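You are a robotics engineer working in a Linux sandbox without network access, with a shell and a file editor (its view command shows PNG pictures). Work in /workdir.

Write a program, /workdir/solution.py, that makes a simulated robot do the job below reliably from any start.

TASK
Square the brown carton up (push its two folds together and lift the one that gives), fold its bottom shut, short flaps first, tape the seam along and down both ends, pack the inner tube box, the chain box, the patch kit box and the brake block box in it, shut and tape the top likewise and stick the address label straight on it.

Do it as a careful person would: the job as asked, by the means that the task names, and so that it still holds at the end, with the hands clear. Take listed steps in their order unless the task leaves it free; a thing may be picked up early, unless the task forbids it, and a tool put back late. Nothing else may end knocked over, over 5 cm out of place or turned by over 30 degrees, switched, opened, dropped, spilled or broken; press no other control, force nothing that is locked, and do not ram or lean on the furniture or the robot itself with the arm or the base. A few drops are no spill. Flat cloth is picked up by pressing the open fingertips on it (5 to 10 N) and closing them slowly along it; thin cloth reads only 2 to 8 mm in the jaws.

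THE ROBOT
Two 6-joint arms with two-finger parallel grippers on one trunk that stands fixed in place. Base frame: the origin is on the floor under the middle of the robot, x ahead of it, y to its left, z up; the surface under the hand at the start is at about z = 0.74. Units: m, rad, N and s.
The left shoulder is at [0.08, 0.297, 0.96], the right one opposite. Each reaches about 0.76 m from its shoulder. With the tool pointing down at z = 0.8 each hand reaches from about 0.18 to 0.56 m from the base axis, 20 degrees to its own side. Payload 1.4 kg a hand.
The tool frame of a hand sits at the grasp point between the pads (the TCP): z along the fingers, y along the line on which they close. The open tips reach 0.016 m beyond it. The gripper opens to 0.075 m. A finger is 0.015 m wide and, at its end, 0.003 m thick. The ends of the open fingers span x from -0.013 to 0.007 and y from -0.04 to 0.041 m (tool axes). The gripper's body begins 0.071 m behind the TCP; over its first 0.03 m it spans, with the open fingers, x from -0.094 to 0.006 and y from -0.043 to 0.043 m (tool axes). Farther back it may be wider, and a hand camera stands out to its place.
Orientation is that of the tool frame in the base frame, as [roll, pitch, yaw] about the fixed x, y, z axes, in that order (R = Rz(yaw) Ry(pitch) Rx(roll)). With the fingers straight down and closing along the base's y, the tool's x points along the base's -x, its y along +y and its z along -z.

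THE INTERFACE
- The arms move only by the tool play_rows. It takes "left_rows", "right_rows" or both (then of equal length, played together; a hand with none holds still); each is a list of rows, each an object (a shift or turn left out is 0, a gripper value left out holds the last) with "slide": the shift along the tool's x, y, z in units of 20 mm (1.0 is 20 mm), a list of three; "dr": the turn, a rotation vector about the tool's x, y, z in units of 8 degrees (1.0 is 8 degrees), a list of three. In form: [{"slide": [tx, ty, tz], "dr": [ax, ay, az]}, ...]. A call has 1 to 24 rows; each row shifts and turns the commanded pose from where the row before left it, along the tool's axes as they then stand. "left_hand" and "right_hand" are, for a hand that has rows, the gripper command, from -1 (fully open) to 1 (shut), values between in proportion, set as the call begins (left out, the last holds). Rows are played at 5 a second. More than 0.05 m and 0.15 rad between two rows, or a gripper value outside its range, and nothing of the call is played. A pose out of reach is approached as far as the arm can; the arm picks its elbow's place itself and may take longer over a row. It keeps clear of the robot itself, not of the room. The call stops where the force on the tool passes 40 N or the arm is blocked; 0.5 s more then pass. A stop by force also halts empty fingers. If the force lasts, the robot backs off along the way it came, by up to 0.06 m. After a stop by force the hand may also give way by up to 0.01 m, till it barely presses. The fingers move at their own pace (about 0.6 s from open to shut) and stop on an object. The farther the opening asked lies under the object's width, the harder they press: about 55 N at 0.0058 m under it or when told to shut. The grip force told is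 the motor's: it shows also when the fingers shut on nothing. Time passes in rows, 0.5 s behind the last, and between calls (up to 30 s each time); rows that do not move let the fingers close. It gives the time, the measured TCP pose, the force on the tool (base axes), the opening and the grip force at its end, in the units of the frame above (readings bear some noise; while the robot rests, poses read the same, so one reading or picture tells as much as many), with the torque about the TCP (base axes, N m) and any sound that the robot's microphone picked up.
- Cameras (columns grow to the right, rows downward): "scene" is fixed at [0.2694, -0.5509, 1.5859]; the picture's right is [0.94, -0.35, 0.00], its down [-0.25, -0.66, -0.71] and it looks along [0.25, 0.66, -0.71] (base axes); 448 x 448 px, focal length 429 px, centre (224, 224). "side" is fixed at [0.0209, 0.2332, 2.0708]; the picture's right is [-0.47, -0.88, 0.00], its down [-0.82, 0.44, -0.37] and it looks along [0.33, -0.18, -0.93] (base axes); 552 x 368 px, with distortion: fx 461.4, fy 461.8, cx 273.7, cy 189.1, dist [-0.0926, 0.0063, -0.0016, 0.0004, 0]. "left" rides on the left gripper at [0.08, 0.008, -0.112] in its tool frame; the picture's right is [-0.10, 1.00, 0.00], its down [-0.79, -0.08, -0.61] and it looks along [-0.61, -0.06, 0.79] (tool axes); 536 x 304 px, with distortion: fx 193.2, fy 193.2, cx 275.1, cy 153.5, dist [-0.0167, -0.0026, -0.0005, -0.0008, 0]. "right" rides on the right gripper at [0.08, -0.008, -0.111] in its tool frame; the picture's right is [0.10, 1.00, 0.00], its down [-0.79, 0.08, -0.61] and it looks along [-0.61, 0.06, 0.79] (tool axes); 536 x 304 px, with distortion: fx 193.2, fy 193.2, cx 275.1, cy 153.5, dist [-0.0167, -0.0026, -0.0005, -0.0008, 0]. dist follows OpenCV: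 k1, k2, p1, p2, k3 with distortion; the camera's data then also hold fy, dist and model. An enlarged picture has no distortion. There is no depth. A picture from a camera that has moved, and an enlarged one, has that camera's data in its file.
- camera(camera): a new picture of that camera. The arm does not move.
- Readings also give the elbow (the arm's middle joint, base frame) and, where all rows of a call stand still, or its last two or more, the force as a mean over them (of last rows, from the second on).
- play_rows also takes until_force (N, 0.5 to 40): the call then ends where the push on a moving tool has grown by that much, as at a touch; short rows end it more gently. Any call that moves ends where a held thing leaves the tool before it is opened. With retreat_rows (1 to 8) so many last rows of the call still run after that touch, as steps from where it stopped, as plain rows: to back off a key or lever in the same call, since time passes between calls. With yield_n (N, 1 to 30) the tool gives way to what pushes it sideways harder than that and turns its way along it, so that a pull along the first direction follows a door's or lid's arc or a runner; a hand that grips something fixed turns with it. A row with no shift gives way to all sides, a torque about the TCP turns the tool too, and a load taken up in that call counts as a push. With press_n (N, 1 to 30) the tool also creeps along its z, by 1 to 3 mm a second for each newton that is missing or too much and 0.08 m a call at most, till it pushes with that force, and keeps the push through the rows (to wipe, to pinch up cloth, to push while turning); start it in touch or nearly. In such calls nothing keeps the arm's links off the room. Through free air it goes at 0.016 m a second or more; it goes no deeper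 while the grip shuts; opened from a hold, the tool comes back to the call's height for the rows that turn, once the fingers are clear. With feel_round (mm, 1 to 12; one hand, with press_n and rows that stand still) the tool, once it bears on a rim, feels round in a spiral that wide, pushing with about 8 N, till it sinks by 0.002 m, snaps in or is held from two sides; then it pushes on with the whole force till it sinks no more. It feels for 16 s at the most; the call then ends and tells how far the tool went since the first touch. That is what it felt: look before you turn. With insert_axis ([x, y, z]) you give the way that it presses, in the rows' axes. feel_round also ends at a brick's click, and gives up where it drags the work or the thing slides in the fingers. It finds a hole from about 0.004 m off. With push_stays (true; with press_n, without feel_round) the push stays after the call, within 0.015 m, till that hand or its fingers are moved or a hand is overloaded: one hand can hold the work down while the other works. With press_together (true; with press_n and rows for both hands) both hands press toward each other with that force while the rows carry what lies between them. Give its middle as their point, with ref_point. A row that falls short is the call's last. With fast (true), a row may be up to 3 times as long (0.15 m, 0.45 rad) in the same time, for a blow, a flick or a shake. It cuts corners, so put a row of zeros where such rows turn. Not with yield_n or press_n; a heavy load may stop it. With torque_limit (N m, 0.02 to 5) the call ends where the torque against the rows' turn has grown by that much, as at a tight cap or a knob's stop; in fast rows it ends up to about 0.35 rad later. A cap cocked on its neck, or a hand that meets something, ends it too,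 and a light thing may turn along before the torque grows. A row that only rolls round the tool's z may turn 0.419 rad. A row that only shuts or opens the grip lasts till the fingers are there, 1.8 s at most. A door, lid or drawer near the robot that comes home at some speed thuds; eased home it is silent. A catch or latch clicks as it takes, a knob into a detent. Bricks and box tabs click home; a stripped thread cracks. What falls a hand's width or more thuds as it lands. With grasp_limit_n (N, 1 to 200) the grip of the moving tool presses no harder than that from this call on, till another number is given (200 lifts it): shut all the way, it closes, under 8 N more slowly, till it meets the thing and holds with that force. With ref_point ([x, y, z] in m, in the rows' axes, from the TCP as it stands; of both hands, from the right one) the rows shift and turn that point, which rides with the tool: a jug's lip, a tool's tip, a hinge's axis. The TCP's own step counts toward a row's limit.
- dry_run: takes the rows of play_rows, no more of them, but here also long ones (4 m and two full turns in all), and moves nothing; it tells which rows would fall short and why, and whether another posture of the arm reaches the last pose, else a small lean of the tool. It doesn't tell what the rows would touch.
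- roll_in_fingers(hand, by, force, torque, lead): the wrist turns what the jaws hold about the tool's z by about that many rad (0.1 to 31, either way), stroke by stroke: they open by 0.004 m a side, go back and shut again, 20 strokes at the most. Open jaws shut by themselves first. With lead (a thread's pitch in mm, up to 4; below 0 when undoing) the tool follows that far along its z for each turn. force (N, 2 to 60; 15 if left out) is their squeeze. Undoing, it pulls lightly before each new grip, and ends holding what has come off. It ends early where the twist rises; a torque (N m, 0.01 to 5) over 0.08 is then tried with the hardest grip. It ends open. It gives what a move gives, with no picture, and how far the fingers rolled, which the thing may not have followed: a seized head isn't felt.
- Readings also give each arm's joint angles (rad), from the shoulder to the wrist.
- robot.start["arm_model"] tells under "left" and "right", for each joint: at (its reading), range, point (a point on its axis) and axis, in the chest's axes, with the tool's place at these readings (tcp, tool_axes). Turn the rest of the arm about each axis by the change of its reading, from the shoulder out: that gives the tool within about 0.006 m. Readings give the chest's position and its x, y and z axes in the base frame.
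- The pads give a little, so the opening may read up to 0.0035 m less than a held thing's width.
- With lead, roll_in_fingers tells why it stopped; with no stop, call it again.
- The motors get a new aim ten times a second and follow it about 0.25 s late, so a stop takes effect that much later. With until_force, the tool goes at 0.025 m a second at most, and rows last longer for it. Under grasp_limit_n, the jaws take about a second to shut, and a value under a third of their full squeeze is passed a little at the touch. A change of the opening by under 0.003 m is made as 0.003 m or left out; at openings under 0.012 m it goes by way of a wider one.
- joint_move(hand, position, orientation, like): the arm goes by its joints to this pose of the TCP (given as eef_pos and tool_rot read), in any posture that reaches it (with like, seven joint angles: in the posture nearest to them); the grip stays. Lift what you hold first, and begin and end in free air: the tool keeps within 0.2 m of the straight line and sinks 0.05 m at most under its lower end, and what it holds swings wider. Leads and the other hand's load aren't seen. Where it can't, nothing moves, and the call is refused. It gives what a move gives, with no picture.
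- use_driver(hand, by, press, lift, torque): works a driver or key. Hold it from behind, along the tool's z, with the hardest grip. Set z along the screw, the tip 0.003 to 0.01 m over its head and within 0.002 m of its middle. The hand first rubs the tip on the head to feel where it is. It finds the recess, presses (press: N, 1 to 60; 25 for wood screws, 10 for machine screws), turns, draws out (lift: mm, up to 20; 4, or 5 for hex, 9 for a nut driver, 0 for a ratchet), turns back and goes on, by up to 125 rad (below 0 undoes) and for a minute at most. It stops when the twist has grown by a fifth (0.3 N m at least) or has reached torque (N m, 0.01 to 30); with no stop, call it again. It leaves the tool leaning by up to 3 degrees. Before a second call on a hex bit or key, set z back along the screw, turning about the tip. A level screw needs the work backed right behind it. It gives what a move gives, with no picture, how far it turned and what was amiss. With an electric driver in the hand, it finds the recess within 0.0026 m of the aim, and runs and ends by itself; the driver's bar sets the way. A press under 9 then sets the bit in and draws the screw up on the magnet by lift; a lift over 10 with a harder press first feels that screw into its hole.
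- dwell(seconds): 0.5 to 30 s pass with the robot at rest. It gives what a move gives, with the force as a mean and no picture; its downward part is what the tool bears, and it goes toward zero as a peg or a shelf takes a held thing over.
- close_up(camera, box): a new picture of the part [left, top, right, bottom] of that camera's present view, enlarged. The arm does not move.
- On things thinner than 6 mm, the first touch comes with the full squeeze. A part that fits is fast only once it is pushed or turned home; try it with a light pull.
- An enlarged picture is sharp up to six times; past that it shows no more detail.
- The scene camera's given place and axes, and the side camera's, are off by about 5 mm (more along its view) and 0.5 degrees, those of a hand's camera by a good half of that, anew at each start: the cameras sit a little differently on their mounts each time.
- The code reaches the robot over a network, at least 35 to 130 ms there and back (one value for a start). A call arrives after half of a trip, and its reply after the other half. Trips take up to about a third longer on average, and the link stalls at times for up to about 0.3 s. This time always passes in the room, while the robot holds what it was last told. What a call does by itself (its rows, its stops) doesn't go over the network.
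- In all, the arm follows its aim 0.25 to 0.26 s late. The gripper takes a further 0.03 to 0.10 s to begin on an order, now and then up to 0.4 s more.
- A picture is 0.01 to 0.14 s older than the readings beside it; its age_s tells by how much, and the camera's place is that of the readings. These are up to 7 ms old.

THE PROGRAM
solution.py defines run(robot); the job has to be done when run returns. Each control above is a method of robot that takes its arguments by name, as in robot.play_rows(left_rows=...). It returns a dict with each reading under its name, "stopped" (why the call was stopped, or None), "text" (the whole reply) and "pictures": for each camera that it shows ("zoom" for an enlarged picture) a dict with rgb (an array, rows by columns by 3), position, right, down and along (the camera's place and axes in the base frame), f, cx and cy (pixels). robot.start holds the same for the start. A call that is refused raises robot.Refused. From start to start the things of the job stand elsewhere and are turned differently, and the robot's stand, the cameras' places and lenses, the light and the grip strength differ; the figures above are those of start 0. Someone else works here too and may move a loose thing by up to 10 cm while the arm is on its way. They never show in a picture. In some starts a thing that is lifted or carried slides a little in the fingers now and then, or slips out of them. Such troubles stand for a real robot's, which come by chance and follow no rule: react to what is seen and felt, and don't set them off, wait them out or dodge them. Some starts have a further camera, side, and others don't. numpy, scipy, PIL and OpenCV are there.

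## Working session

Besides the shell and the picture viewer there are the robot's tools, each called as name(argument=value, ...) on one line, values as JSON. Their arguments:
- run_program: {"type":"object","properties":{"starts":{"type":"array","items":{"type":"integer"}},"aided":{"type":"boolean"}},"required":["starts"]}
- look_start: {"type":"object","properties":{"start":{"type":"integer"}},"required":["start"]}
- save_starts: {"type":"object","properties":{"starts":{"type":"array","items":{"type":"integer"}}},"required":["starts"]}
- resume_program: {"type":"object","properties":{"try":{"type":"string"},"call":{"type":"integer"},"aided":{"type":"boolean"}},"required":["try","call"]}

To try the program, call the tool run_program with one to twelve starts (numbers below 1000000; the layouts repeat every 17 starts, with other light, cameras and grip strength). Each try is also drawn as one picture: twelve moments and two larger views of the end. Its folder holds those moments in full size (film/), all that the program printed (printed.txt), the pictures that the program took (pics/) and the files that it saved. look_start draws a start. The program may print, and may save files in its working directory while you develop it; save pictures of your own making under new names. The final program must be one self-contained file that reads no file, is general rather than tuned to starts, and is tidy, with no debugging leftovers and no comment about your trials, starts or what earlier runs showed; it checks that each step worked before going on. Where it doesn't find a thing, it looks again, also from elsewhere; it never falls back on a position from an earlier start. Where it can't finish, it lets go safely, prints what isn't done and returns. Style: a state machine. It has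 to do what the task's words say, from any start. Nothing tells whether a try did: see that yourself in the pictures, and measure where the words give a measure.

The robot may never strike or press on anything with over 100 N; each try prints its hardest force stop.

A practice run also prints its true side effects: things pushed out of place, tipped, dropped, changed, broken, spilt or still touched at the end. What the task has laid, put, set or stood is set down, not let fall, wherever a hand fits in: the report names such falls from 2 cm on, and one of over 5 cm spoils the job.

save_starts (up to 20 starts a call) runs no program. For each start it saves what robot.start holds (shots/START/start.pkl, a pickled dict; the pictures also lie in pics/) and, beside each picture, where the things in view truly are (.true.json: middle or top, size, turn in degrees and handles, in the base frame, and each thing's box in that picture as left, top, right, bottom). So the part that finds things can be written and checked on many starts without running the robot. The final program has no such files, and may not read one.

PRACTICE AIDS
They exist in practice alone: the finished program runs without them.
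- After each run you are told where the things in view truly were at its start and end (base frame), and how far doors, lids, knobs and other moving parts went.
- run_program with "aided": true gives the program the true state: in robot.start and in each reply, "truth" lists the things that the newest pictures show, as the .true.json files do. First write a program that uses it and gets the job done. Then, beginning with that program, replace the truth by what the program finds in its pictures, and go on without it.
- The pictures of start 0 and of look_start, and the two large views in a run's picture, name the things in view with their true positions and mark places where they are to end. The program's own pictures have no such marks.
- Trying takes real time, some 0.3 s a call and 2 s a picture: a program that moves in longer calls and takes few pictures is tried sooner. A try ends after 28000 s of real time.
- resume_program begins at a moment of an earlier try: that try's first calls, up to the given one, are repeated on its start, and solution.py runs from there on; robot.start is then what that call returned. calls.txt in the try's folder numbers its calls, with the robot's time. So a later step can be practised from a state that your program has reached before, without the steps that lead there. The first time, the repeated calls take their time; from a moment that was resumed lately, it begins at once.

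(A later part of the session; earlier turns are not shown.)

```bash
cd /workdir; sed -n 421,800p src/60_steps.py
```

```text
    def true_up(self):
        """Take the standing tube by its short flaps, and draw it square and to a place where it can be shut."""
        hands, world = self.hands, self.world
        goal = self.work_place(world.carton.squared(), lambda pose: truing_plan(world, hands.arms, world.carton, pose)[1])
        ways = self.approach('carton', lambda carton: best_of([truing_plan(world, hands.arms, carton, goal)], 'square the carton'),
                             0.034, lambda carton: carton.upper_flaps(SHORT_SIDES))
        paths = dict(zip(hands.arms, ways))
        hands.move({arm: path[:2] for arm, path in paths.items()}, step=0.012)
        if min(hands.grip(arm, 0) for arm in paths) < 0.0012:
            raise Trouble('the jaws missed a flap')
        self.intended = [goal]
        self.shifts += 1
        hands.move({arm: path[2:-1] for arm, path in paths.items()}, step=0.008)
        hands.move({}, grip=dict.fromkeys(paths, 0.025), rest=3)
        hands.move({arm: path[-1] for arm, path in paths.items()})
        self.eyes.find('carton', goal)
        return self.step_due()

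    # ---- shutting an end

    def fold_short_flaps(self):
        """Fold both short flaps in at once, then let the left jaws hold both down."""
        hands, world, left, right = self.hands, self.world, self.left, self.right
        side, end = world.carton.left_side(), world.carton.upper_end()

        def plan(carton):
            if not self.workable(carton, UNFIT):
                raise Trouble('the carton cannot be shut where it stands')
            self.first = min(LONG_SIDES, key=lambda first: shutting_cost(world, left, right, carton, first))
            spanning = swept(left, span_plan(world, left, carton.squared(), self.first)[0][-1:], OPEN)
            return {left: best_of([short_flap_plan(world, left, carton, side)], 'fold a flap'),
                    right: best_of([short_flap_plan(world, right, carton, 2 - side, spanning)], 'fold a flap')}

        left_way, right_way = self.approach('carton', plan, 0)
        hands.move({left: left_way[:4], right: right_way[:4]}, step=0.008)
        if self.eyes.find('carton', world.carton.bent(SHORT_SIDES, world.carton.flaps[side, end] + 18)).is_askew():
            hands.move({left: left_way[2::-1], right: right_way[2::-1]}, step=0.008)
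            raise Trouble('the carton has gone askew')
        hands.move({left: left_way[4:], right: right_way[4:]}, step=0.008)
        hands.move({left: left_way[-3:3:-1]})
        carton = self.eyes.confirm(world.carton.squared().bent([side], 60).bent([2 - side], 102), 0.035)
        span = best_of([span_plan(world, left, carton, self.first)], 'hold the short flaps')
        hands.travel(left, span[0], world.everything(), OPEN)
        hands.settle(left)
        hands.move({left: span}, step=0.008)
        hands.draw_off(right, 0.03 * UP - 0.07 * right.aim.axes[:, 2])
        carton = self.eyes.confirm(carton.bent(SHORT_SIDES, 95))
        if min(carton.flaps[k, end] for k in SHORT_SIDES) < 80:
            raise Trouble('a short flap sprang up')
        return self.fold_long_flaps

    def pinch(self, arm, side, plan):
        """Take a long flap between the jaws; give the aims that bend it."""
        others = self.hands.spheres_of_other(arm)
        way, = self.approach('carton', lambda carton: {arm: best_of([plan(self.world, arm, carton, side, others)], 'bend a flap')},
                             0.034, lambda carton: carton.upper_flaps([side]))
        self.hands.move({arm: way[:2]}, step=0.012)
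        if self.hands.grip(arm, 0) < 0.0012:
            raise Trouble('the jaws missed a flap')
        self.pinching[arm] = side
        return way[2:]

    def ease_off(self, arm):
        """Go back with a pinched flap to where it rests, and only then draw the jaws off it."""
        carton, side = self.world.carton, self.pinching.pop(arm)
        angle = np.arcsin(abs(arm.aim.axes[2, 1])) / DEG
        bent, resting = (carton.flap(side, carton.upper_end(), part * angle) for part in (1, SET))
        self.hands.move({arm: carried(arm.aim, bent, resting)}, step=0.008)
        self.hands.grip(arm, 0.025)
        self.hands.draw_off(arm, 0.05 * resting.axes[:, 2])

    def fold_long_flaps(self):
        """Bend the long flaps in; the right jaws bend the first over the held short ones, and keep hold of it."""
        hands, world, left, right = self.hands, self.world, self.left, self.right
        first, second, end = self.first, 4 - self.first, world.carton.upper_end()
        way = self.pinch(right, first, first_bend_plan)
        hands.move({right: way[:-2]}, step=0.008)
        if left.aim.force.any():
            hands.draw_off(left, 0.1 * UP + 0.01 * world.carton.wall(second).axes[:, 0])
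        hands.move({right: way[-1]}, step=0.008)
        self.eyes.find('carton', world.carton.bent([first], FIRST_BEND).bent(SHORT_SIDES, 88))
        way = self.pinch(left, second, second_bend_plan)
        hands.move({left: way[:-2]}, step=0.008)
        self.ease_off(left)
        self.eyes.find('carton', world.carton.bent([second], 30))
        return self.hold_seam

    def fold_again(self):
        """Go on from long flaps that have been let go of."""
        carton = self.world.carton
        if carton.is_shut(47):
            return self.hold_seam
        self.first = min(LONG_SIDES, key=lambda first: long_flaps_cost(self.world, *self.hands.arms, carton, first))
        return self.fold_long_flaps

    def hold_seam(self):
        """Press both long flaps down with the left jaws, which take the first one over from the right."""
        hands, world, left, right = self.hands, self.world, self.left, self.right
        carton = world.carton
        taping = swept(with_gun(right, TAPING_HOLDS[3]), [roller_aim(TAPING_HOLDS[3], carton.lid(), *TAPE_OVER[-1])])
        way, openings = best_of([seam_plan(world, left, carton, hands.spheres_of_other(left), taping)], 'hold the seam')
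        hands.travel(left, way[0], world.everything(), openings[0])
        hands.settle(left)
        for i, (aim, opening) in enumerate(zip(way[1:], openings[1:])):
            if i == 4 and self.pinching.pop(right, None):
                hands.grip(right, 0.022)
                hands.move({right: slip_off_plan(world, right, carton, right.aim)[0]}, step=0.01)
            hands.move({left: aim}, step=0.008, grip={left: opening})
        shortfall = (left.measured(left.aim.at).point - left.aim.point)[2]
        if shortfall > 0.01 or not self.eyes.find('carton', carton.bent(range(4), 90)).is_shut():
            raise Trouble('the long flaps did not go down')
        self.seam = left.aim
        return self.tape

    def rolling(self, *places):
        """The aims that put the gun's roller at places on the carton."""
        lid = self.world.carton.lid()
        lid = lid._replace(centre=lid.centre + self.track * lid.axes[:, 1])
        return [roller_aim(self.held[self.right].hold, lid, *place) for place in places]

    def roll(self, places, shift=ZERO):
        """Take the roller through places, shifted in the lid's frame; give where in that frame it has come to."""
        lid, right = self.world.carton.lid(), self.right
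        self.hands.move({right: [shifted(aim, lid.axes @ shift, aim.force) for aim in self.rolling(*places)]}, step=0.007)
        return (right.measured(right.aim.at).point - lid.centre) @ lid.axes

    def taping_slope(self):
        return best_of([taping_plan(self.world, *self.hands.arms, self.world.carton.lid(), [self.held[self.right].hold])],
                       'tape the seam')[1]

    def start_tape(self, track):
        """Roll up the right end wall and along half of the seam; tell by the sound whether the tape took."""
        hands, self.track = self.hands, track
        hands.move({self.right: self.rolling(TAPE_BEFORE)}, step=0.012)
        hands.settle(self.right)
        hands.listen()
        wall = self.roll(TAPE_UP)[0]
        if abs(wall + WALL_RUN) > 0.015:
            raise Trouble('the roller did not meet the end wall')
        if 'rip' not in hands.listen():
            return False
        if not any(self.roll([place])[0] > wall + 0.016 for place in TAPE_CLIMB) or self.roll(TAPE_OVER)[0] < -0.04:
            raise Trouble('the roller did not get over the edge')
        sounds = hands.listen()
        if 'rip' in sounds and 'snap' not in sounds:
            return True
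        self.roll(TAPE_BACK)
        return False

    def tape(self):
        """Take the gun and start the tape, while the left hand holds the seam."""
        hands, world, left, right = self.hands, self.world, self.left, self.right
        costs = vec(*[taping_plan(world, left, right, world.carton.lid(), [hold])[1] for hold in TAPING_HOLDS])
        self.take_gun(TAPING_HOLDS, costs + 0.1 * np.minimum(maximum_filter1d(costs, 3), TIGHT))    # the hold may come out askew
        gripped = self.held[right]
        hands.move({right: shifted(right.aim, 0.08 * UP)}, step=0.015)
        self.approach('carton', lambda carton: {right: self.rolling(TAPE_BEFORE)}, None)
        if norm(rotation_vector(gripped.hold.axes.T @ self.check_hold(right).axes)) > 6 * DEG:
            raise Slip('the gun has turned in the fingers')
        self.note_held(right, *gripped)     # while nothing has slid, this is truer than what the picture tells
        self.taping_slope()
        if not any(map(self.start_tape, np.roll(TRACKS, -self.passes[world.carton.upper_end()]))):
            raise Trouble('the tape does not take')
        return self.tape_far_end

    def tape_far_end(self):
        """Roll on along the seam and down the left end wall, where the left hand braces the carton, and tear the tape off."""
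        hands, world, left, right = self.hands, self.world, self.left, self.right
        carton, slope, self.seam = world.carton, self.taping_slope(), None
        hands.move({left: shifted(left.aim, ZERO)}, step=0.012)
        hands.draw_off(left, 0.03 * UP + 0.05 * carton.along(), 0.012)
        self.eyes.watch(left, carton.centre, -carton.along() - 0.8 * UP, swept(right, self.rolling(*tape_along(slope))))
        if not self.eyes.confirm(carton).is_shut():
            raise Trouble('the carton did not stay shut')
        felt = np.clip(self.roll(tape_along(slope))[2] - ROLLER_RADIUS, -0.01, 0.008) * UP
        (over, brace), = self.approach('carton', lambda carton: {left: best_of([brace_plan(
            world, left, carton.lid(), swept(right, self.rolling(*tape_braced(slope))))], 'brace the carton')}, 0)
        hands.move({left: [shifted(brace, ZERO), brace]}, step=0.006)
        hands.listen()
        self.roll(tape_to_edge(slope)[1:], felt)
        if 'rip' not in hands.listen():
            self.roll(tape_to_edge(slope), felt - 0.005 * UP)
        self.roll(tape_round(slope)[:1], felt)
        if all(self.roll(tape_round(slope, beyond)[1:], felt)[2] > felt[2] for beyond in (0.008, 0.016, 0.026)):
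            raise Trouble('the roller did not get over the edge')
        if self.roll(tape_down(slope), felt)[2] > felt[2] - 0.03:
            raise Trouble('the roller did not get down the end wall')
        self.passes[carton.upper_end()] += 1
        hands.move({left: [shifted(brace, ZERO), over]}, step=0.01)
        self.stand_back(left)
        hands.move({right: self.rolling(*TAPE_OFF)}, step=0.015)
        self.put_down(right, self.held[right].home)
        return self.check_tape

    def check_tape(self):
        """See that the tape runs along the seam and down both end walls; else go over it again."""
        world, eyes = self.world, self.eyes
        self.stand_back(*self.hands.arms)
        carton = eyes.find('carton')
        shows = eyes.tape_shows()
        if shows[TAPE_FACES[:, 2] > 0].mean() < 0.15:
            world.things['carton'] = sprung_back(carton)
            eyes.find('carton')
            return self.step_due()
        if not shows.all():
            if self.passes[carton.upper_end()] < len(TRACKS):
                return self.hold_seam if self.workable(carton) else self.stand_up
            self.doubts.append('taping a seam without a gap')
        self.taped.add(carton.upper_end())
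        world.things['carton'] = carton.bent(range(4), 90).changed(corner=90)
        return self.return_gun if TOP in self.taped else self.lay_on_side

    # ---- packing

    def note_packed(self, name):
        del self.world.things[name]
        self.unpacked.remove(name)

    def take_box(self, name):
        """Grip a box and lift it; give the arm, and the place on the table that the box goes to, if any."""
        hands, world, half = self.hands, self.world, self.world.things[name].half
        arm = place = None

        def plan(box):
            nonlocal arm, place
            arm, hold, place = best_of([pack_plan(world, hands.arms, name)], f'pack the {name}')
            self.stand_back(hands.other(arm))
            return {arm: [shifted(placed(hold, box), 0.05 * UP), placed(hold, box)]}

        way, = self.approach(name, plan, jaws_for(world.things[name]))
        hands.move({arm: way}, step=0.012)
        hands.settle(arm)
        if abs(hands.grip(arm, 0, grip_for(name)) - 2 * half[1]) > 0.006:
            raise Trouble(f'the jaws missed the {name}')
        self.note_gripped(arm, name, TIP)
        hands.move({arm: shifted(arm.aim, 0.05 * UP)}, step=0.015)
        return arm, place

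    def fetch_box(self):
        """Draw the next box out from where the jaws cannot get at it."""
        hands, name = self.hands, self.unpacked[0]
        arm = goal = None

        def plan(box):
            nonlocal arm, goal
            arm, way, goal = best_of([fetch_plan(self.world, hands.arms, arm, name) for arm in hands.arms], f'fetch the {name}')
            self.stand_back(hands.other(arm))
            return {arm: way}

        way, = self.approach(name, plan, 0)
        hands.move({arm: way}, step=0.008)
        if apart(self.world.things[name], self.eyes.find(name, goal)) < 0.015:
            raise Trouble(f'the {name} did not come along')
        self.eyes.confirm(self.world.carton)
        return self.pack

    def pack(self):
        """Lay the next box in the carton, or else where the hand that packs it can get at it."""
        world, name = self.world, self.unpacked[0]
        inside = slot_costs(world, packer_of(self.hands.arms, name), world.carton, name).min()
        if inside >= self.limit():
            return self.stand_up
        if pack_plan(world, self.hands.arms, name)[1] >= inside + TIGHT:
            return self.fetch_box
        arm, place = self.take_box(name)
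        if place:
            self.put_down(arm, place)
            return self.pack

        def slot():
            way_round = turn(UP, 180 * (self.held[arm].hold.axes[0, 0] * arm.side < 0))
            return moved(SLOTS[name]._replace(axes=way_round), ORIGIN, world.carton.floor())

        def plan(carton):
            hold = self.held[arm].hold
            way = way_in(arm, placed(hold, slot()), carton.floor())
            return {arm: best_of([(way, slot_costs(world, arm, carton, name, stack([hold]), 0.004)[0])], f'pack the {name}')}

        self.approach('carton', plan, None)
        self.check_hold(arm)
        self.release(arm, plan(world.carton)[arm][:-1], slot(), 0.011)
        if not self.eyes.find('carton').holds(self.eyes.find(name).centre):
            raise Trouble(f'the {name} is not in the carton')
        self.note_packed(name)
        self.stand_back(arm)
        return self.pack if self.unpacked else self.step_due()

    # ---- the label

    def take_label(self):
        """Pinch the end of the label that stands out of the feeder, and draw the label off."""
        hands, world, left, hold = self.hands, self.world, self.left, None

        def plan(label):
            nonlocal hold
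            hold, way = best_of([peeling_plan(world, hands.arms, world.carton)], 'take the label')
            return {left: way}

        def pinched(aim):
            hands.move({left: aim}, grip={left: 0.014}, rest=2)
            with suppress(Trouble):     # the first touch on so thin a thing may trip the force stop
                hands.grip(left, 0)
            return hands.grip(left, 0) < 0.001

        self.stand_back(self.right)
        if not self.workable(self.eyes.find('carton')):
            return self.stand_up
        way, = self.approach('label', plan, 0.025)
        hands.move({left: way[:2]}, step=0.008)
        hands.settle(left)
        if not any(pinched(shifted(way[1], -back * world.things['label'].axes[:, 0])) for back in (0, 0.004, 0.008)):
            raise Trouble('the jaws caught the lip of the feeder')
        self.note_held(left, 'label', hold, world.things.pop('label'))
        hands.move({left: way[2]}, step=0.006)
        home = self.held[left].home
        if self.eyes.sight('label', [home], self.eyes.glance(home.centre, 0.12), ZERO).trusted():
            self.note_laid(left, home)
            raise Trouble('the label stayed in the feeder')
        return self.lay_label

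    def draw_carton(self):
        """With the label in the left hand, draw the carton by its lid to where the label can be laid."""
        hands, world, hold = self.hands, self.world, self.held[self.left].hold
        poses = [world.carton.at(vec(x, y), world.carton.course()) for x, y in
                 zip(*grid(np.arange(0.28, 0.52, 0.03), np.arange(-0.24, 0.1, 0.04)))]
        goal = best_of([(pose, laying_plan(world, hands.arms, pose, hold)[1] + UNFIT * (not world.has_room_for(pose)))
                        for pose in poses], 'lay the label')
        way, = self.approach('carton', lambda carton: {self.right: best_of(
            [drag_plan(self.right, carton.lid().centre, carton, goal, world.clutter(), 10)], 'draw the carton')}, 0)
        hands.move({self.right: way}, step=0.008)
        self.eyes.find('carton', goal)
        self.stand_back(self.right)
        return self.lay_label

    def lay_label(self):
        """Lay the label on the lid, hanging end first, and let go of it while the other hand holds that end down."""
        hands, world, left, right = self.hands, self.world, self.left, self.right
        way, = self.approach('carton', lambda carton: {left: best_of(
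            [laying_plan(world, hands.arms, carton, self.held[left].hold)], 'lay the label')}, None)
        hands.move({left: way[:1]})
        hands.settle(left)
        hands.move({left: way[1:5]}, step=0.005)
        left.unload()
        dab = best_of([dab_plan(world, right, label_place(world.carton), 0.035, hands.spheres_of_other(right))], 'press the label')
        hands.travel(right, dab[0], world.everything(), 0)
        hands.settle(right)
        hands.move({right: dab[1:3]}, step=0.006)
        hands.move({left: way[5]}, grip={left: 0.008}, rest=2)
        del self.held[left]
        self.label_spot = moved(label_place(world.carton), world.carton.lid(), ORIGIN)
        hands.move({left: way[6]}, step=0.006)
        hands.move({left: way[7]})
        hands.move({right: dab[3:]}, step=0.01)
        return self.press_label

    def press_label(self):
        """Press the label on from end to end, and see that it lies straight."""
        hands, world, right = self.hands, self.world, self.right

        def label():
            return moved(self.label_spot, ORIGIN, world.carton.lid())

        self.stand_back(self.left)
        for along in (0.038, 0, -0.038):
            way, = self.approach('carton', lambda carton: {right: best_of([dab_plan(world, right, label(), along)], 'press the label')}, 0)
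            hands.move({right: way}, step=0.008)
        seen = self.eyes.find('label', label())
        del world.things['label']
        self.labelled = abs(wrap(bearing(seen.axes[:, 0]) - world.carton.course(), 180)) < 8
        return self.finish


def run(robot):
    Job(robot).run()
```

```bash
cd /workdir; cat src/30_plan.py; cat exp/sweep.py
```

```text
# ---------------------------------------------------------------- posture planning

def clearance(centres, radii, blocks, others=None):
    """The least gap, less each block's margin, from a stack of sphere sets to blocks and other spheres."""
    least = np.full(centres.shape[:-2], 1.0)
    flat = centres.reshape(-1, 3).astype(np.float32)
    for block in blocks:
        outside = np.abs((flat - np.float32(block.centre)) @ np.float32(block.axes)) - np.float32(block.half)
        x, y, z = outside.T
        gap = np.sqrt(np.maximum(x, 0) ** 2 + np.maximum(y, 0) ** 2 + np.maximum(z, 0) ** 2)
        gap += np.minimum(np.maximum(np.maximum(x, y), z), 0)
        least = np.minimum(least, (gap.reshape(centres.shape[:-1]) - radii).min(-1) - block.margin)
    if others is not None:
        places, sizes = np.float32(others[0]), np.float32(others[1])
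        square = dot(flat, flat)[:, None] - 2 * flat @ places.T + dot(places, places)
        gap = (np.sqrt(np.maximum(square, 0)) - sizes).min(-1)
        least = np.minimum(least, (gap.reshape(centres.shape[:-1]) - radii).min(-1))
    return least


def room_of(arm, q, command, blocks, others, opening=None):
    """An arm's clearance as it truly stands, and as the robot reckons it from its commands."""
    true, radii = arm.spheres(q, opening)
    told = arm.spheres(command, opening)[0] - arm.shift
    return np.minimum(clearance(true, radii, blocks, others and (others.true, others.radii + 0.01)),
                      clearance(told, radii, TRUNK, others and (others.told, others.radii + 0.015)))


def all_attitudes():
    """Tool frames spread over every direction from straight down to a little over level."""
    frames = []
    for lean in range(0, 106, 15):
        count = max(1, round(24 * np.sin(lean * DEG)))
        toward, roll = grid(np.arange(count) * 360 / count, np.arange(0, 360, 20))
        frames.append(turn(UP, toward) @ turn(LEFT, -lean) @ turn(UP, roll) @ DOWN)
    return np.concatenate(frames)


ATTITUDES = all_attitudes()
STEEP = ATTITUDES[ATTITUDES[:, 2, 2] < -0.85]
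TIGHT = 50.0    # a plan that costs this much leaves no room for error, and is only taken for want of a better one
UNFIT = 5000.0  # one that costs this much breaks a joint stop or runs into something

Sweep = namedtuple('Sweep', 'true told radii')
Stage = namedtuple('Stage', 'aims blocks cost others', defaults=(0.0, None))
Stage.__doc__ = 'One waypoint: a stack of aims to choose from, the obstacles then, and a cost for each aim.'


def touch_aims(point, direction, attitudes=ATTITUDES, force=0.0):
    """Aims that put the leading corner of the shut fingertips on a point, pushing along a direction."""
    corner = TIP_CORNERS[np.argmax(direction @ attitudes @ TIP_CORNERS.T, -1)]
    return Aim(point, attitudes, corner, force * direction)


def placed(aims, frame):
    """Aims that are given in a thing's own frame, in the base frame."""
    return Aim(frame.centre + aims.point @ frame.axes.T, frame.axes @ aims.axes, aims.at, aims.force @ frame.axes.T)


def carried(aim, old, new):
    """An aim that has gone along with a thing from its old pose to its new one."""
    return placed(Aim((aim.point - old.centre) @ old.axes, old.axes.T @ aim.axes, aim.at, aim.force @ old.axes), new)


def pick(aims, index):
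    count = max(len(aims.axes) if aims.axes.ndim == 3 else 1, len(np.atleast_2d(aims.point)))
    return Aim(*(np.broadcast_to(part, (count,) + shape)[index]
                 for part, shape in zip(aims, ((3,), (3, 3), (3,), (3,)))))


def stack(aims):
    return Aim(*map(np.array, zip(*aims)))


def sweep_of(arm, q, command, opening=None):
    (true, radii), (told, _) = arm.spheres(q, opening), arm.spheres(command, opening)
    return Sweep(true.reshape(-1, 3), told.reshape(-1, 3) - arm.shift, np.resize(radii, true.size // 3))


def swept(arm, aims, opening=None):
    """The spheres of an arm at all these aims together."""
    return sweep_of(arm, arm.solve(stack(aims)), arm.command_for(stack(aims)), opening)


def posture_costs(arm, stage, opening=None):
    """The joints for each aim of a stage, and a cost that grows near stops and obstacles."""
    q, command = np.atleast_2d(arm.solve(stage.aims), arm.command_for(stage.aims))
    slack = joint_slack(command)
    cost = 15 * np.maximum(0.3 - slack, 0) ** 2 + TIGHT * (slack < 0.03) + UNFIT * (slack < 0) + stage.cost
    worth = np.argsort(cost)[:max(20, np.sum(cost < UNFIT))]
    gap = np.full(len(q), -0.05)
    gap[worth] = room_of(arm, q[worth], command[worth], stage.blocks, stage.others, opening)
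    return q, cost + 4000 * np.maximum(0.015 - gap, 0) ** 2 + TIGHT * (gap < 0) + UNFIT * (gap < -0.006)


def way_cost(arm, aims, blocks, opening=None, others=None):
    costs = posture_costs(arm, Stage(stack(aims), blocks, 0, others), opening)[1]
    return costs.max() + costs.mean()


def choose(arm, stages, opening=None, rigid=False):
    """The cheapest smooth run of aims, one from each stage (if rigid, the same one), and its cost."""
    solved = [posture_costs(arm, stage, opening) for stage in stages]
    if rigid:
        costs = np.array(np.broadcast_arrays(*(cost for _, cost in solved)))
        total = costs.max(0) + costs.mean(0)
        return [pick(stage.aims, total.argmin()) for stage in stages], total.min()
    kept = [np.argsort(cost)[:400] for _, cost in solved]
    total, came_from = solved[0][1][kept[0]], []
    for i in range(1, len(stages)):
        before, after = solved[i - 1][0][kept[i - 1]], solved[i][0][kept[i]]
        change = dot(before, before)[:, None] - 2 * before @ after.T + dot(after, after)
        options = total[:, None] + 3 * change + 6 * change ** 2
        came_from.append(options.argmin(0))
        total = options.min(0) + solved[i][1][kept[i]]
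    route = [total.argmin()]
    for links in came_from[::-1]:
        route.insert(0, links[route[0]])
    return [pick(stage.aims, keep[i]) for stage, keep, i in zip(stages, kept, route)], total.min()


def cheapest(plans):
    return min(plans, key=lambda pair: pair[1])


def best_of(plans, what):
    """The cheapest of some (plan, cost) pairs, provided that it can be carried out."""
    plan, cost = cheapest(plans)
    if cost >= UNFIT:
        raise Trouble(f'no posture serves to {what}')
    return plan


def search(options, rate, enough, most=30):
    """Rate (option, cost) pairs further, cheapest first, until one adds little enough; give the best pair."""
    best = (None, np.inf)
    for option, cost in sorted(options, key=lambda pair: pair[1])[:most]:
        if best[1] <= cost + enough or best[0] and cost >= UNFIT:
            break
        plan, more = rate(option)
        best = cheapest([best, (plan, cost + more)])
    return best


def find_route(arm, start, goal, blocks, others):
    """Joint vectors that lead through free air from one posture to another, as far from things as they can."""
    def room(q):
        return room_of(arm, q, q - arm.offset, blocks, others)

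    def length(a, b):
        return norm((b - a) * LEVERS)

    def free(a, b, count=13):
        """Whether the straight way in joint space keeps its distance; less will do near an end that has less."""
        a, b = np.broadcast_arrays(a, b)
        part, span = np.linspace(0, 1, count), length(a, b)[..., None]
        gaps = room(a[..., None, :] + (b - a)[..., None, :] * part[:, None])
        needed = [np.maximum(gap + 0.06 * away, np.minimum(gap + 0.3 * away, 0.004)) - 0.002
                  for gap, away in ((gaps[..., :1], span * part), (gaps[..., -1:], span * (1 - part)))]
        return np.all(gaps >= np.minimum(distance, np.minimum(*needed)), -1)

    def routes(spread):
        yield [goal]
        stops = start + (goal - start) * random.beta(0.6, 0.6, (500, 1)) + random.normal(0, spread, (500, 6)) / LEVERS
        stops = stops[(joint_slack(arm.reading_for(stops)) > 0.1) & (length(stops, arm.solve(arm.aim_of(stops))) < 1e-6)]
        stops = stops[(room(stops) > distance + 0.008) & (stops[:, 1:4].sum(1) > 0.3)][:150]
        stops = stops[np.argsort(length(start, stops) + length(stops, goal))]
        firsts, lasts = free(start, stops), free(stops, goal)
        yield from ([stop, goal] for stop in stops[firsts & lasts])
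        seconds = stops[lasts][:25]
        for first in stops[firsts][:12]:
            yield from ([first, second, goal] for second in seconds[free(first, seconds)][:3])

    random = np.random.default_rng(0)
    for distance, spread in [*product((0.026, 0.012), (0.03, 0.07, 0.14)), (0.012, 0.22)]:
        for route in routes(spread):
            if all(free(a, b, 3 + int(length(a, b) / 0.003)) for a, b in zip([start] + route, route)):
                return route
    raise Trouble(f'the {arm.name} arm has no free way')


exec(open('/workdir/exp/replay.py').read())
def edge_score(p,block,blocks):
    points,ways=edges_of([block]); keep=((points-block.centre)@block.axes[:,2]>-0.02); points,ways=points[keep],ways[keep]
    pixels,depth=p.project(points); i=np.flatnonzero(p.shows(pixels,depth)&(depth<p.depths(pixels,blocks)+0.002))
    if not len(i): return 0,0
    along=unit(p.project(points[i]+1e-3*ways[i])[0]-pixels[i]+1e-9); across=along[:,::-1]*vec(1,-1); r=np.maximum(0.005*p.focal[0]/depth[i],3.5)
    lines=pixels[i,None]+(r[:,None]*np.linspace(-1,1,7))[...,None]*across[:,None]
    v=np.mean([p.sample(p.colours[...,2],lines+s*along[:,None]) for s in(-3,-1.5,0,1.5,3)],0)
    return np.tanh(np.abs(v[:,2:]-v[:,:-2]).max(1)/0.25).sum(),len(i)
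out=[]; ANG=np.arange(-10,101,5)
for run in sys.argv[2:]:
  cnt=0
  for rec in records(run):
    if rec['kind']!='sight' or rec['name']!='carton' or rec['who']!='take_stock': continue
    t=true_thing(rec['truth'],'carton',rec['guesses'][0]) if 0 else None
    r,E,P=scene_of(rec); t=true_thing(r['truth'],'carton',r['guesses'][0])
    if not t or not t.upper_end(): continue
    cnt+=1
    if cnt>3: break
    c=E.sight('carton',[t],P).thing; end=c.upper_end(); L=LOOKS['carton']
    for side in range(4):
        if side in SHORT_SIDES and c.is_shut(45): continue
        rows=[]
        for a in ANG:
            b=c.bent([side],min(a,90) if side%2 else a); s=appraise(L,b,P,c.centre); B=b.blocks()
            rows.append([s.support,s.doubt,*np.sum([edge_score(p,b.flap(side,end),B) for p in P],0)])
        out.append((run,rec['n'],side,t.flaps[side,end],np.array(rows)))
pickle.dump(out,open(sys.argv[1],'wb'))
```

```bash
cd /workdir; cat src/50_vision.py; sed -n 1,140p src/20_things.py
```

```text
# ---------------------------------------------------------------- pictures

# Colours as (warmth, greenness, lightness); the first two count from the card's, the last from the table's.
PALETTE = {'card': (0, 0, 0.1), 'wood': (-0.23, -0.02, 0), 'plaster': (-0.35, -0.04, 0.25),
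           'white': (-0.42, -0.05, 0.7), 'dark': (-0.42, -0.05, -0.6), 'blue': (-1.05, -0.09, -0.1),
           'green': (-0.45, 0.33, 0), 'yellow': (0.5, 0.32, 0), 'red': (0.4, -0.37, 0),
           'tape': (0.42, 0.06, 0), 'orange': (0.72, -0.03, 0.1)}

Look = namedtuple('Look', 'parts evidence creased printed', defaults=(False, False))
Look.__doc__ = "How a thing shows: its blocks at a pose, and how much each colour speaks for it."
Edges = namedtuple('Edges', 'index pixels across share')
Edges.__doc__ = 'Which edge points of a model were found, where, and what share of its outline they make up.'


def evidence(**weights):
    return vec(*[weights.get(name, -1) for name in PALETTE])


def colours_of(rgb):
    red, green, blue = np.moveaxis(np.log(cv2.GaussianBlur(np.float32(rgb), (0, 0), 0.7) + 8), -1, 0)
    return np.stack([red - blue, green - (red + blue) / 2, (red + green + blue) / 3], -1)


def tint_of(colours):
    """The colour of card to a camera, from where the peaks of card, wood and grey things lie."""
    warmth = max(np.arange(0.3, 0.68, 0.01), key=lambda card: sum(
        np.sum(np.abs(colours[:, 0] - card - PALETTE[name][0]) < 0.03) ** 0.5 for name in ('card', 'wood', 'dark')))
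    return np.median(colours[np.abs(colours[:, 0] - warmth) < 0.05], 0) * vec(1, 1, 0)


def depths(origins, rays, blocks):
    """How far along each ray the first of the blocks lies."""
    shape, nearest = rays.shape[:-1], np.full(rays.size // 3, np.inf)
    origins, rays = (np.float32(part).reshape(-1, 3).T for part in (origins, rays))
    for block in blocks:
        centre, axes, half = np.float32(block.centre)[:, None], np.float32(block.axes.T), np.float32(block.half)[:, None]
        slope = 1 / (axes @ rays + 1e-12)
        middle, spread = axes @ (centre - origins) * slope, half * np.abs(slope)
        enter, leave = (middle - spread).max(0), (middle + spread).min(0)
        nearest = np.where((enter > 0) & (enter < leave), np.minimum(enter, nearest), nearest)
    return nearest.reshape(shape)


@lru_cache(maxsize=None)
def edge_pattern(half):
    """Points on the longer edges of a block, each followed by the direction of its edge."""
    rows, spacing = [], np.clip(max(half) / 8, 0.006, 0.03)
    for axis in np.flatnonzero(np.array(half) > 0.004):
        count = int(np.ceil(2 * half[axis] / spacing))
        points = np.stack(grid((2 * np.arange(count) + 1) / count - 1, (-1, 1), (-1, 1)), -1)
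        rows += [[*point, *LEVEL[axis]] for point in np.roll(points, axis, 1) * half]
    return np.array(rows)


def edges_of(blocks):
    patterns = [(block, edge_pattern(tuple(block.half))) for block in blocks]
    return (np.vstack([block.centre + pattern[:, :3] @ block.axes.T for block, pattern in patterns]),
            np.vstack([pattern[:, 3:] @ block.axes.T for block, pattern in patterns]))


def pose_in(data):
    return Block(vec(*data['position']), axes_from(vec(*data['along']), vec(*data['right'])), ZERO)


class Camera:
    """The scene camera, or the one on an arm's hand."""

    def __init__(self, name, data, arm=None):
        self.name, self.arm = name, arm
        self.mount = arm and moved(pose_in(data), Block(*arm.chain(arm.read)[:2], ZERO), ORIGIN)
        self.error = np.zeros(6)    # shift and turn on its mount
        self.tint = None


class Picture:
    """A picture, where it was taken from, and what of it the arms hide."""

    STRIDE = 4

    def __init__(self, camera, data, hands):
        self.camera, arm = camera, camera.arm
        self.focal, self.middle = vec(data['f'], data.get('fy', data['f'])), vec(data['cx'], data['cy']) - 0.5
        lens = np.r_[np.c_[np.diag(self.focal), self.middle], [UP]]
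        self.colours = colours_of(cv2.undistort(data['rgb'], lens, np.array(data.get('dist', np.zeros(5)))))
        self.size = vec(*self.colours.shape[1::-1])
        self.given = pose_in(data)
        self.reading = arm and arm.joints(*moved(ORIGIN, camera.mount, self.given)[:2])
        self.place()
        self.lattice = np.stack(grid(*(np.arange(0, size, self.STRIDE) for size in self.size)), -1)
        self.arms = self.arm_depths(hands)
        self.shares = self.image = self.outline = self.cover = None

    def place(self):
        """Work out the camera's true pose from the present calibration."""
        camera, pose = self.camera, self.given
        if camera.arm:
            pose = moved(camera.mount, ORIGIN, Block(*camera.arm.aim_of(camera.arm.true_joints(self.reading))[:3]))
        self.pose = moved(Block(camera.error[:3], rotation(camera.error[3:]), ZERO), ORIGIN, pose)

    def project(self, points):
        local = (points - self.pose.centre) @ self.pose.axes
        return self.middle + self.focal * local[..., :2] / np.maximum(local[..., 2:], 1e-3), local[..., 2]

    def rays(self, pixels):
        return ((pixels - self.middle) / self.focal) @ self.pose.axes[:, :2].T + self.pose.axes[:, 2]

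    def depths(self, pixels, blocks):
        return depths(self.pose.centre, self.rays(pixels), blocks)

    def arm_depths(self, hands):
        rays, nearest = self.rays(self.lattice), np.full(len(self.lattice), 9.0)
        length = norm(rays)
        for arm in hands.arms:
            centres, radii = arm.spheres(arm.true_joints(arm.read), hands.width(arm))
            for centre, radius in zip(centres - self.pose.centre, radii + 0.005):
                along = rays @ centre / length
                inside = radius ** 2 - centre @ centre + along ** 2
                enter = (along - np.sqrt(np.abs(inside))) / length
                nearest = np.where((inside > 0) & (enter > 0.02), np.minimum(enter, nearest), nearest)
        return nearest

    def attend(self, look, others):
        """Get ready to look for a thing that these other blocks may hide."""
        if self.shares is None:
            colours = self.colours - np.float32(self.camera.tint)
            colours[..., 2] -= np.median(np.r_[colours[np.abs(colours[..., 0] + 0.17) < 0.13][::7, 2], 4.6])
            colours = np.moveaxis(colours, -1, 0)
            gaps = np.stack([sum((weight * (part - value)) ** 2 for part, value, weight in zip(colours, colour, (1, 1.5, 0.2)))
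                             for colour in PALETTE.values()])
            self.shares = (gaps + 1e-4) ** -2
            self.shares /= self.shares.sum(0)
        self.image = np.tensordot(np.float32(look.evidence), self.shares, 1)
        self.outline = self.image + 0.6 * look.printed * self.shares[list(PALETTE).index('white')]
        self.cover = np.minimum(self.arms, self.depths(self.lattice, others))

    def shows(self, pixels, depth):
        cell = np.clip(np.rint(pixels / self.STRIDE), 0, (self.size - 1) // self.STRIDE).astype(int)
        cover = self.cover.reshape(int(np.ceil(self.size[0] / self.STRIDE)), -1)[cell[..., 0], cell[..., 1]]
        return (depth > 0.02) & (depth < cover) & np.all((pixels > 1) & (pixels < self.size - 2), -1)

    @staticmethod
    def sample(image, pixels):
        return cv2.remap(image, np.float32(pixels), None, cv2.INTER_LINEAR, borderMode=cv2.BORDER_REPLICATE)

    def evidence_at(self, points):
        pixels, depth = self.project(points)
        return self.sample(self.image, pixels) * self.shows(pixels, depth)

    def votes(self):
        return self.image[::self.STRIDE, ::self.STRIDE].T.ravel()

    def explained(self, blocks, centre, moves, count=60):
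        """For each shift and turn of the blocks, the share of the pixels of their colour that they cover."""
        pixels = self.lattice[(self.votes() > 0.6) & (self.cover > self.project(centre)[1])]
        if len(pixels) < count:
            return 0
        back = turn(UP, moves[:, 2])
        rays = self.rays(np.random.default_rng(0).choice(pixels, count)) @ back
        origins = centre + (self.pose.centre - centre - moves[:, None] * vec(1, 1, 0)) @ back
        return np.isfinite(depths(origins + 0 * rays, rays, blocks)).mean(1)

    def agreement(self, blocks, point):
        """The areas within the blocks' outline that speak for and against them, as if they lay at this point."""
        votes = self.votes()[self.depths(self.lattice, blocks) < self.cover]
        depth = max(self.project(point)[1], 0.6 * norm(point - self.pose.centre))
        return vec(votes[votes > 0].sum(), -votes[votes < 0].sum()) * (self.STRIDE * depth / self.focal[0]) ** 2

    def match(self, blocks, reach, creased):
        """Find the blocks' edges in the picture, within a reach (in metres) of where they should be."""
        points, ways = edges_of(blocks)
        pixels, depth = self.project(points)
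        index = np.flatnonzero(self.shows(pixels, depth) & (depth < self.depths(pixels, blocks) + 0.002))
        pixels, depth = pixels[index], depth[index]
        along = unit(self.project(points[index] + 1e-3 * ways[index])[0] - pixels + 1e-9)
        across = along[:, ::-1] * vec(1, -1)
        if not len(index):
            return Edges(index, pixels, across, 0)
        before, behind = (np.isfinite(self.depths(pixels + side * across, blocks)) for side in (-1, 1))
        outward, radius = before * 1.0 - behind, np.maximum(reach * self.focal[0] / depth, 3.5)
        places = np.linspace(-1.4, 1.4, 43)
        lines = pixels[:, None] + (radius[:, None] * places)[..., None] * across[:, None]
        offsets = places[:, None] - places[6:-6]
        kernel = -offsets * np.exp(-(offsets / 0.22) ** 2)
        kernel /= np.abs(kernel).sum(0) / 2

        def steps(image):
            return np.mean([self.sample(image, lines + side * along[:, None]) for side in (-1.5, 0, 1.5)], 0) @ kernel

        light = np.tanh(np.abs(steps(self.colours[..., 2])) / 0.25)
        strength = np.maximum(outward[:, None] * steps(self.outline), 0) * (0.6 + light)
        strength += light * (outward == 0)[:, None] * (creased and reach < 0.013)
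        best = np.argmax(strength * (1 - 0.4 * places[6:-6] ** 2), 1)
        near = strength ** 4 * (np.abs(np.arange(31) - best[:, None]) <= 2) + 1e-12
        found = (strength[np.arange(len(best)), best] > 0.3) & (best > 0) & (best < 30)
        pixels = pixels + (radius * (near @ places[6:-6]) / near.sum(1))[:, None] * across
        return Edges(index[found], pixels[found], (across * depth[:, None] / self.focal[0])[found],
                     np.count_nonzero(outward[found]) / (np.count_nonzero(outward) + 5))


def fit(model, spread, pictures, reaches, creased):
    """The parameters at which the edges of a model's blocks lie on those in the pictures.

    The spread tells how far each parameter is likely to be from zero.
    """
    x, moves = np.zeros(np.count_nonzero(spread)), np.diag(spread)[spread > 0]

    def misses(x):
        points = edges_of(model(x @ moves))[0]
        return np.concatenate([dot(picture.project(points[edges.index])[0] - edges.pixels, edges.across)
                               for picture, edges in zip(pictures, found)])

    for reach in reaches:
        blocks = model(x @ moves)
        found = [picture.match(blocks, reach, creased) for picture in pictures]
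        miss, step = misses(x), 0 * x
        slopes = np.array([(misses(x + 0.01 * way) - miss) / 0.01 for way in np.eye(len(x))])
        for scale in reach * vec(1, 0.5, 0.25, 0.25, 0.25):
            weight = 0.25 / (scale ** 2 + (miss + step @ slopes) ** 2)
            step = np.linalg.solve(slopes * weight @ slopes.T + np.eye(len(x)), -slopes * weight @ miss - x)
        x = x + step
    return x @ moves


# ---------------------------------------------------------------- the things on the table

Block = namedtuple('Block', 'centre axes half margin', defaults=(0.0,))

BOARD = 0.0035                  # thickness of the card
LENGTH, WIDTH = 0.22, 0.16      # of the carton, inside
FLAP = 0.0795
SET = 0.55                      # the part of its bend that a flap keeps once it is let go
SHORT_SIDES, LONG_SIDES = (0, 2), (1, 3)
TOP, BOTTOM = 1, -1


class Carton:
    """Four walls hinged into a tube, with a flap at both ends of each.

    Its x axis runs along the long walls and its z axis from bottom to top. The sides are
    numbered round z from the short wall at +x. The corner angle is 0 when flat, 90 when square.
    """

    def __init__(self, centre, axes, corner, flaps=None):
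        self.centre, self.axes, self.corner = centre, axes, corner
        self.flaps = dict(flaps or {(side, end): 0.0 for side in range(4) for end in (TOP, BOTTOM)})

    def changed(self, centre=None, axes=None, corner=None, flaps=()):
        return Carton(self.centre if centre is None else centre, self.axes if axes is None else axes,
                      self.corner if corner is None else corner, {**self.flaps, **dict(flaps)})

    def wall(self, side):
        """A wall as a block whose x axis points outward and whose z axis points to the top."""
        slant = heading(180 - self.corner)
        if side in SHORT_SIDES:
            middle, out, half = LENGTH / 2 * AHEAD, np.cross(slant, UP), vec(BOARD / 2, WIDTH / 2, 0.047)
        else:
            middle, out, half = WIDTH / 2 * slant, LEFT, vec(BOARD / 2, LENGTH / 2, 0.0507)
        sign = 1 if side < 2 else -1
        return Block(self.centre + sign * self.axes @ (middle + BOARD / 2 * out),
                     self.axes @ axes_from(UP, sign * out), half)

    def hinge(self, side, end):
        wall = self.wall(side)
        return wall.centre + end * wall.half[2] * wall.axes[:, 2]

    def flap(self, side, end, angle=None):
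        """A flap as a block whose x axis points out of its outer face and whose z axis to its free edge."""
        wall = self.wall(side)
        axes = axes_from(end * wall.axes[:, 2], wall.axes[:, 0])
        axes = axes @ turn(LEFT, -(self.flaps[side, end] if angle is None else angle))
        return Block(self.hinge(side, end) + FLAP / 2 * axes[:, 2], axes,
                     vec(BOARD / 2, wall.half[1] - 0.002, FLAP / 2))

    def upper_flaps(self, sides):
        return [self.flap(side, self.upper_end()) for side in sides]

    def blocks(self):
        return [self.wall(side) for side in range(4)] + [self.flap(*key) for key in self.flaps]

    def corners(self):
        return np.vstack([corners_of(block) for block in self.blocks()])

    def resting(self, gap=0.0):
        """The same carton with its lowest point this far over the table."""
        return self.changed(self.centre + (TABLE + gap - self.corners()[:, 2].min()) * UP)

    def at(self, place, course):
        """The same carton slid to a place on the table and turned so that it runs along this bearing."""
        return self.changed(vec(*place[:2], self.centre[2]), turn(UP, course - self.course()) @ self.axes)

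    def tipped(self, angle):
        return self.changed(axes=turn(self.along(), angle) @ self.axes).resting()

    def toward(self, goal, part):
        return self.at(self.centre + (goal.centre - self.centre) * part,
                       self.course() + wrap(goal.course() - self.course()) * part)

    def bent(self, sides, angle):
        """The same carton with these of its upper flaps at another angle."""
        return self.changed(flaps={(side, self.upper_end()): angle for side in sides})

    def squared(self):
        """The standing carton once its short flaps have pushed it square; both pairs of walls give alike."""
        return self.changed(axes=self.axes @ turn(UP, (90 - self.corner) / 2), corner=90) if self.upper_end() else self

    def course(self):
        return bearing(self.along()) % 360

    def left_side(self):
        """The short side that is nearer to the left arm."""
        return 0 if self.axes[:, 0] @ heading(110) > 0 else 2

    def side_of(self, arm):
        """The short side that is nearer to an arm."""
        return self.left_side() if arm.side > 0 else 2 - self.left_side()

    def along(self):
        """The direction of the long walls, toward the left arm."""
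        return unit(self.axes[:, 0] * vec(1, 1, 0)) * (1 - self.left_side())

    def upper_end(self):
        """TOP or BOTTOM, or 0 while the carton lies on a wall."""
        return int(round(self.axes[2, 2]))

    def is_loose(self):
        """Whether no flap is bent in far enough to keep the walls square."""
        return max(self.flaps.values()) < 35

    def is_askew(self):
        """Whether the walls are so far from square that the short flaps would jam against the long ones."""
        return self.is_loose() and abs(self.corner - 90) > 9

    def is_shut(self, angle=80):
        """Whether the carton stands with both upper long flaps bent in by more than this."""
        return self.upper_end() and min(self.flaps[side, self.upper_end()] for side in LONG_SIDES) > angle

    def lid(self):
        """The outer face of the upper end once that is shut, with x along the seam."""
        return Block(self.centre + (0.0507 + BOARD / 2) * UP, axes_from(UP, self.along()),
                     vec(LENGTH / 2 + BOARD, WIDTH / 2 + BOARD, 0))

    def floor(self):
        """The inside of the shut bottom of the upright carton, with x along the seam."""
        return Block(vec(*self.centre[:2], TABLE + 2 * BOARD), self.lid().axes, vec(LENGTH / 2, WIDTH / 2, 0))

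    def holds(self, point):
        """Whether a point lies in or over the upright carton."""
        floor = self.floor()
        return self.upper_end() == TOP and all((np.abs((point - floor.centre) @ floor.axes) < floor.half + 0.012)[:2])


def corners_of(block):
    return block.centre + (np.stack(grid(*[(-1, 1)] * 3), -1) * block.half) @ block.axes.T


def face_area(block):
    return 4 * np.sort(block.half)[1:].prod()


def moved(thing, old, new):
    """A block that has gone along with something as that went from its old pose to its new one."""
    change = new.axes @ old.axes.T
    return thing._replace(centre=new.centre + change @ (thing.centre - old.centre), axes=change @ thing.axes)
```

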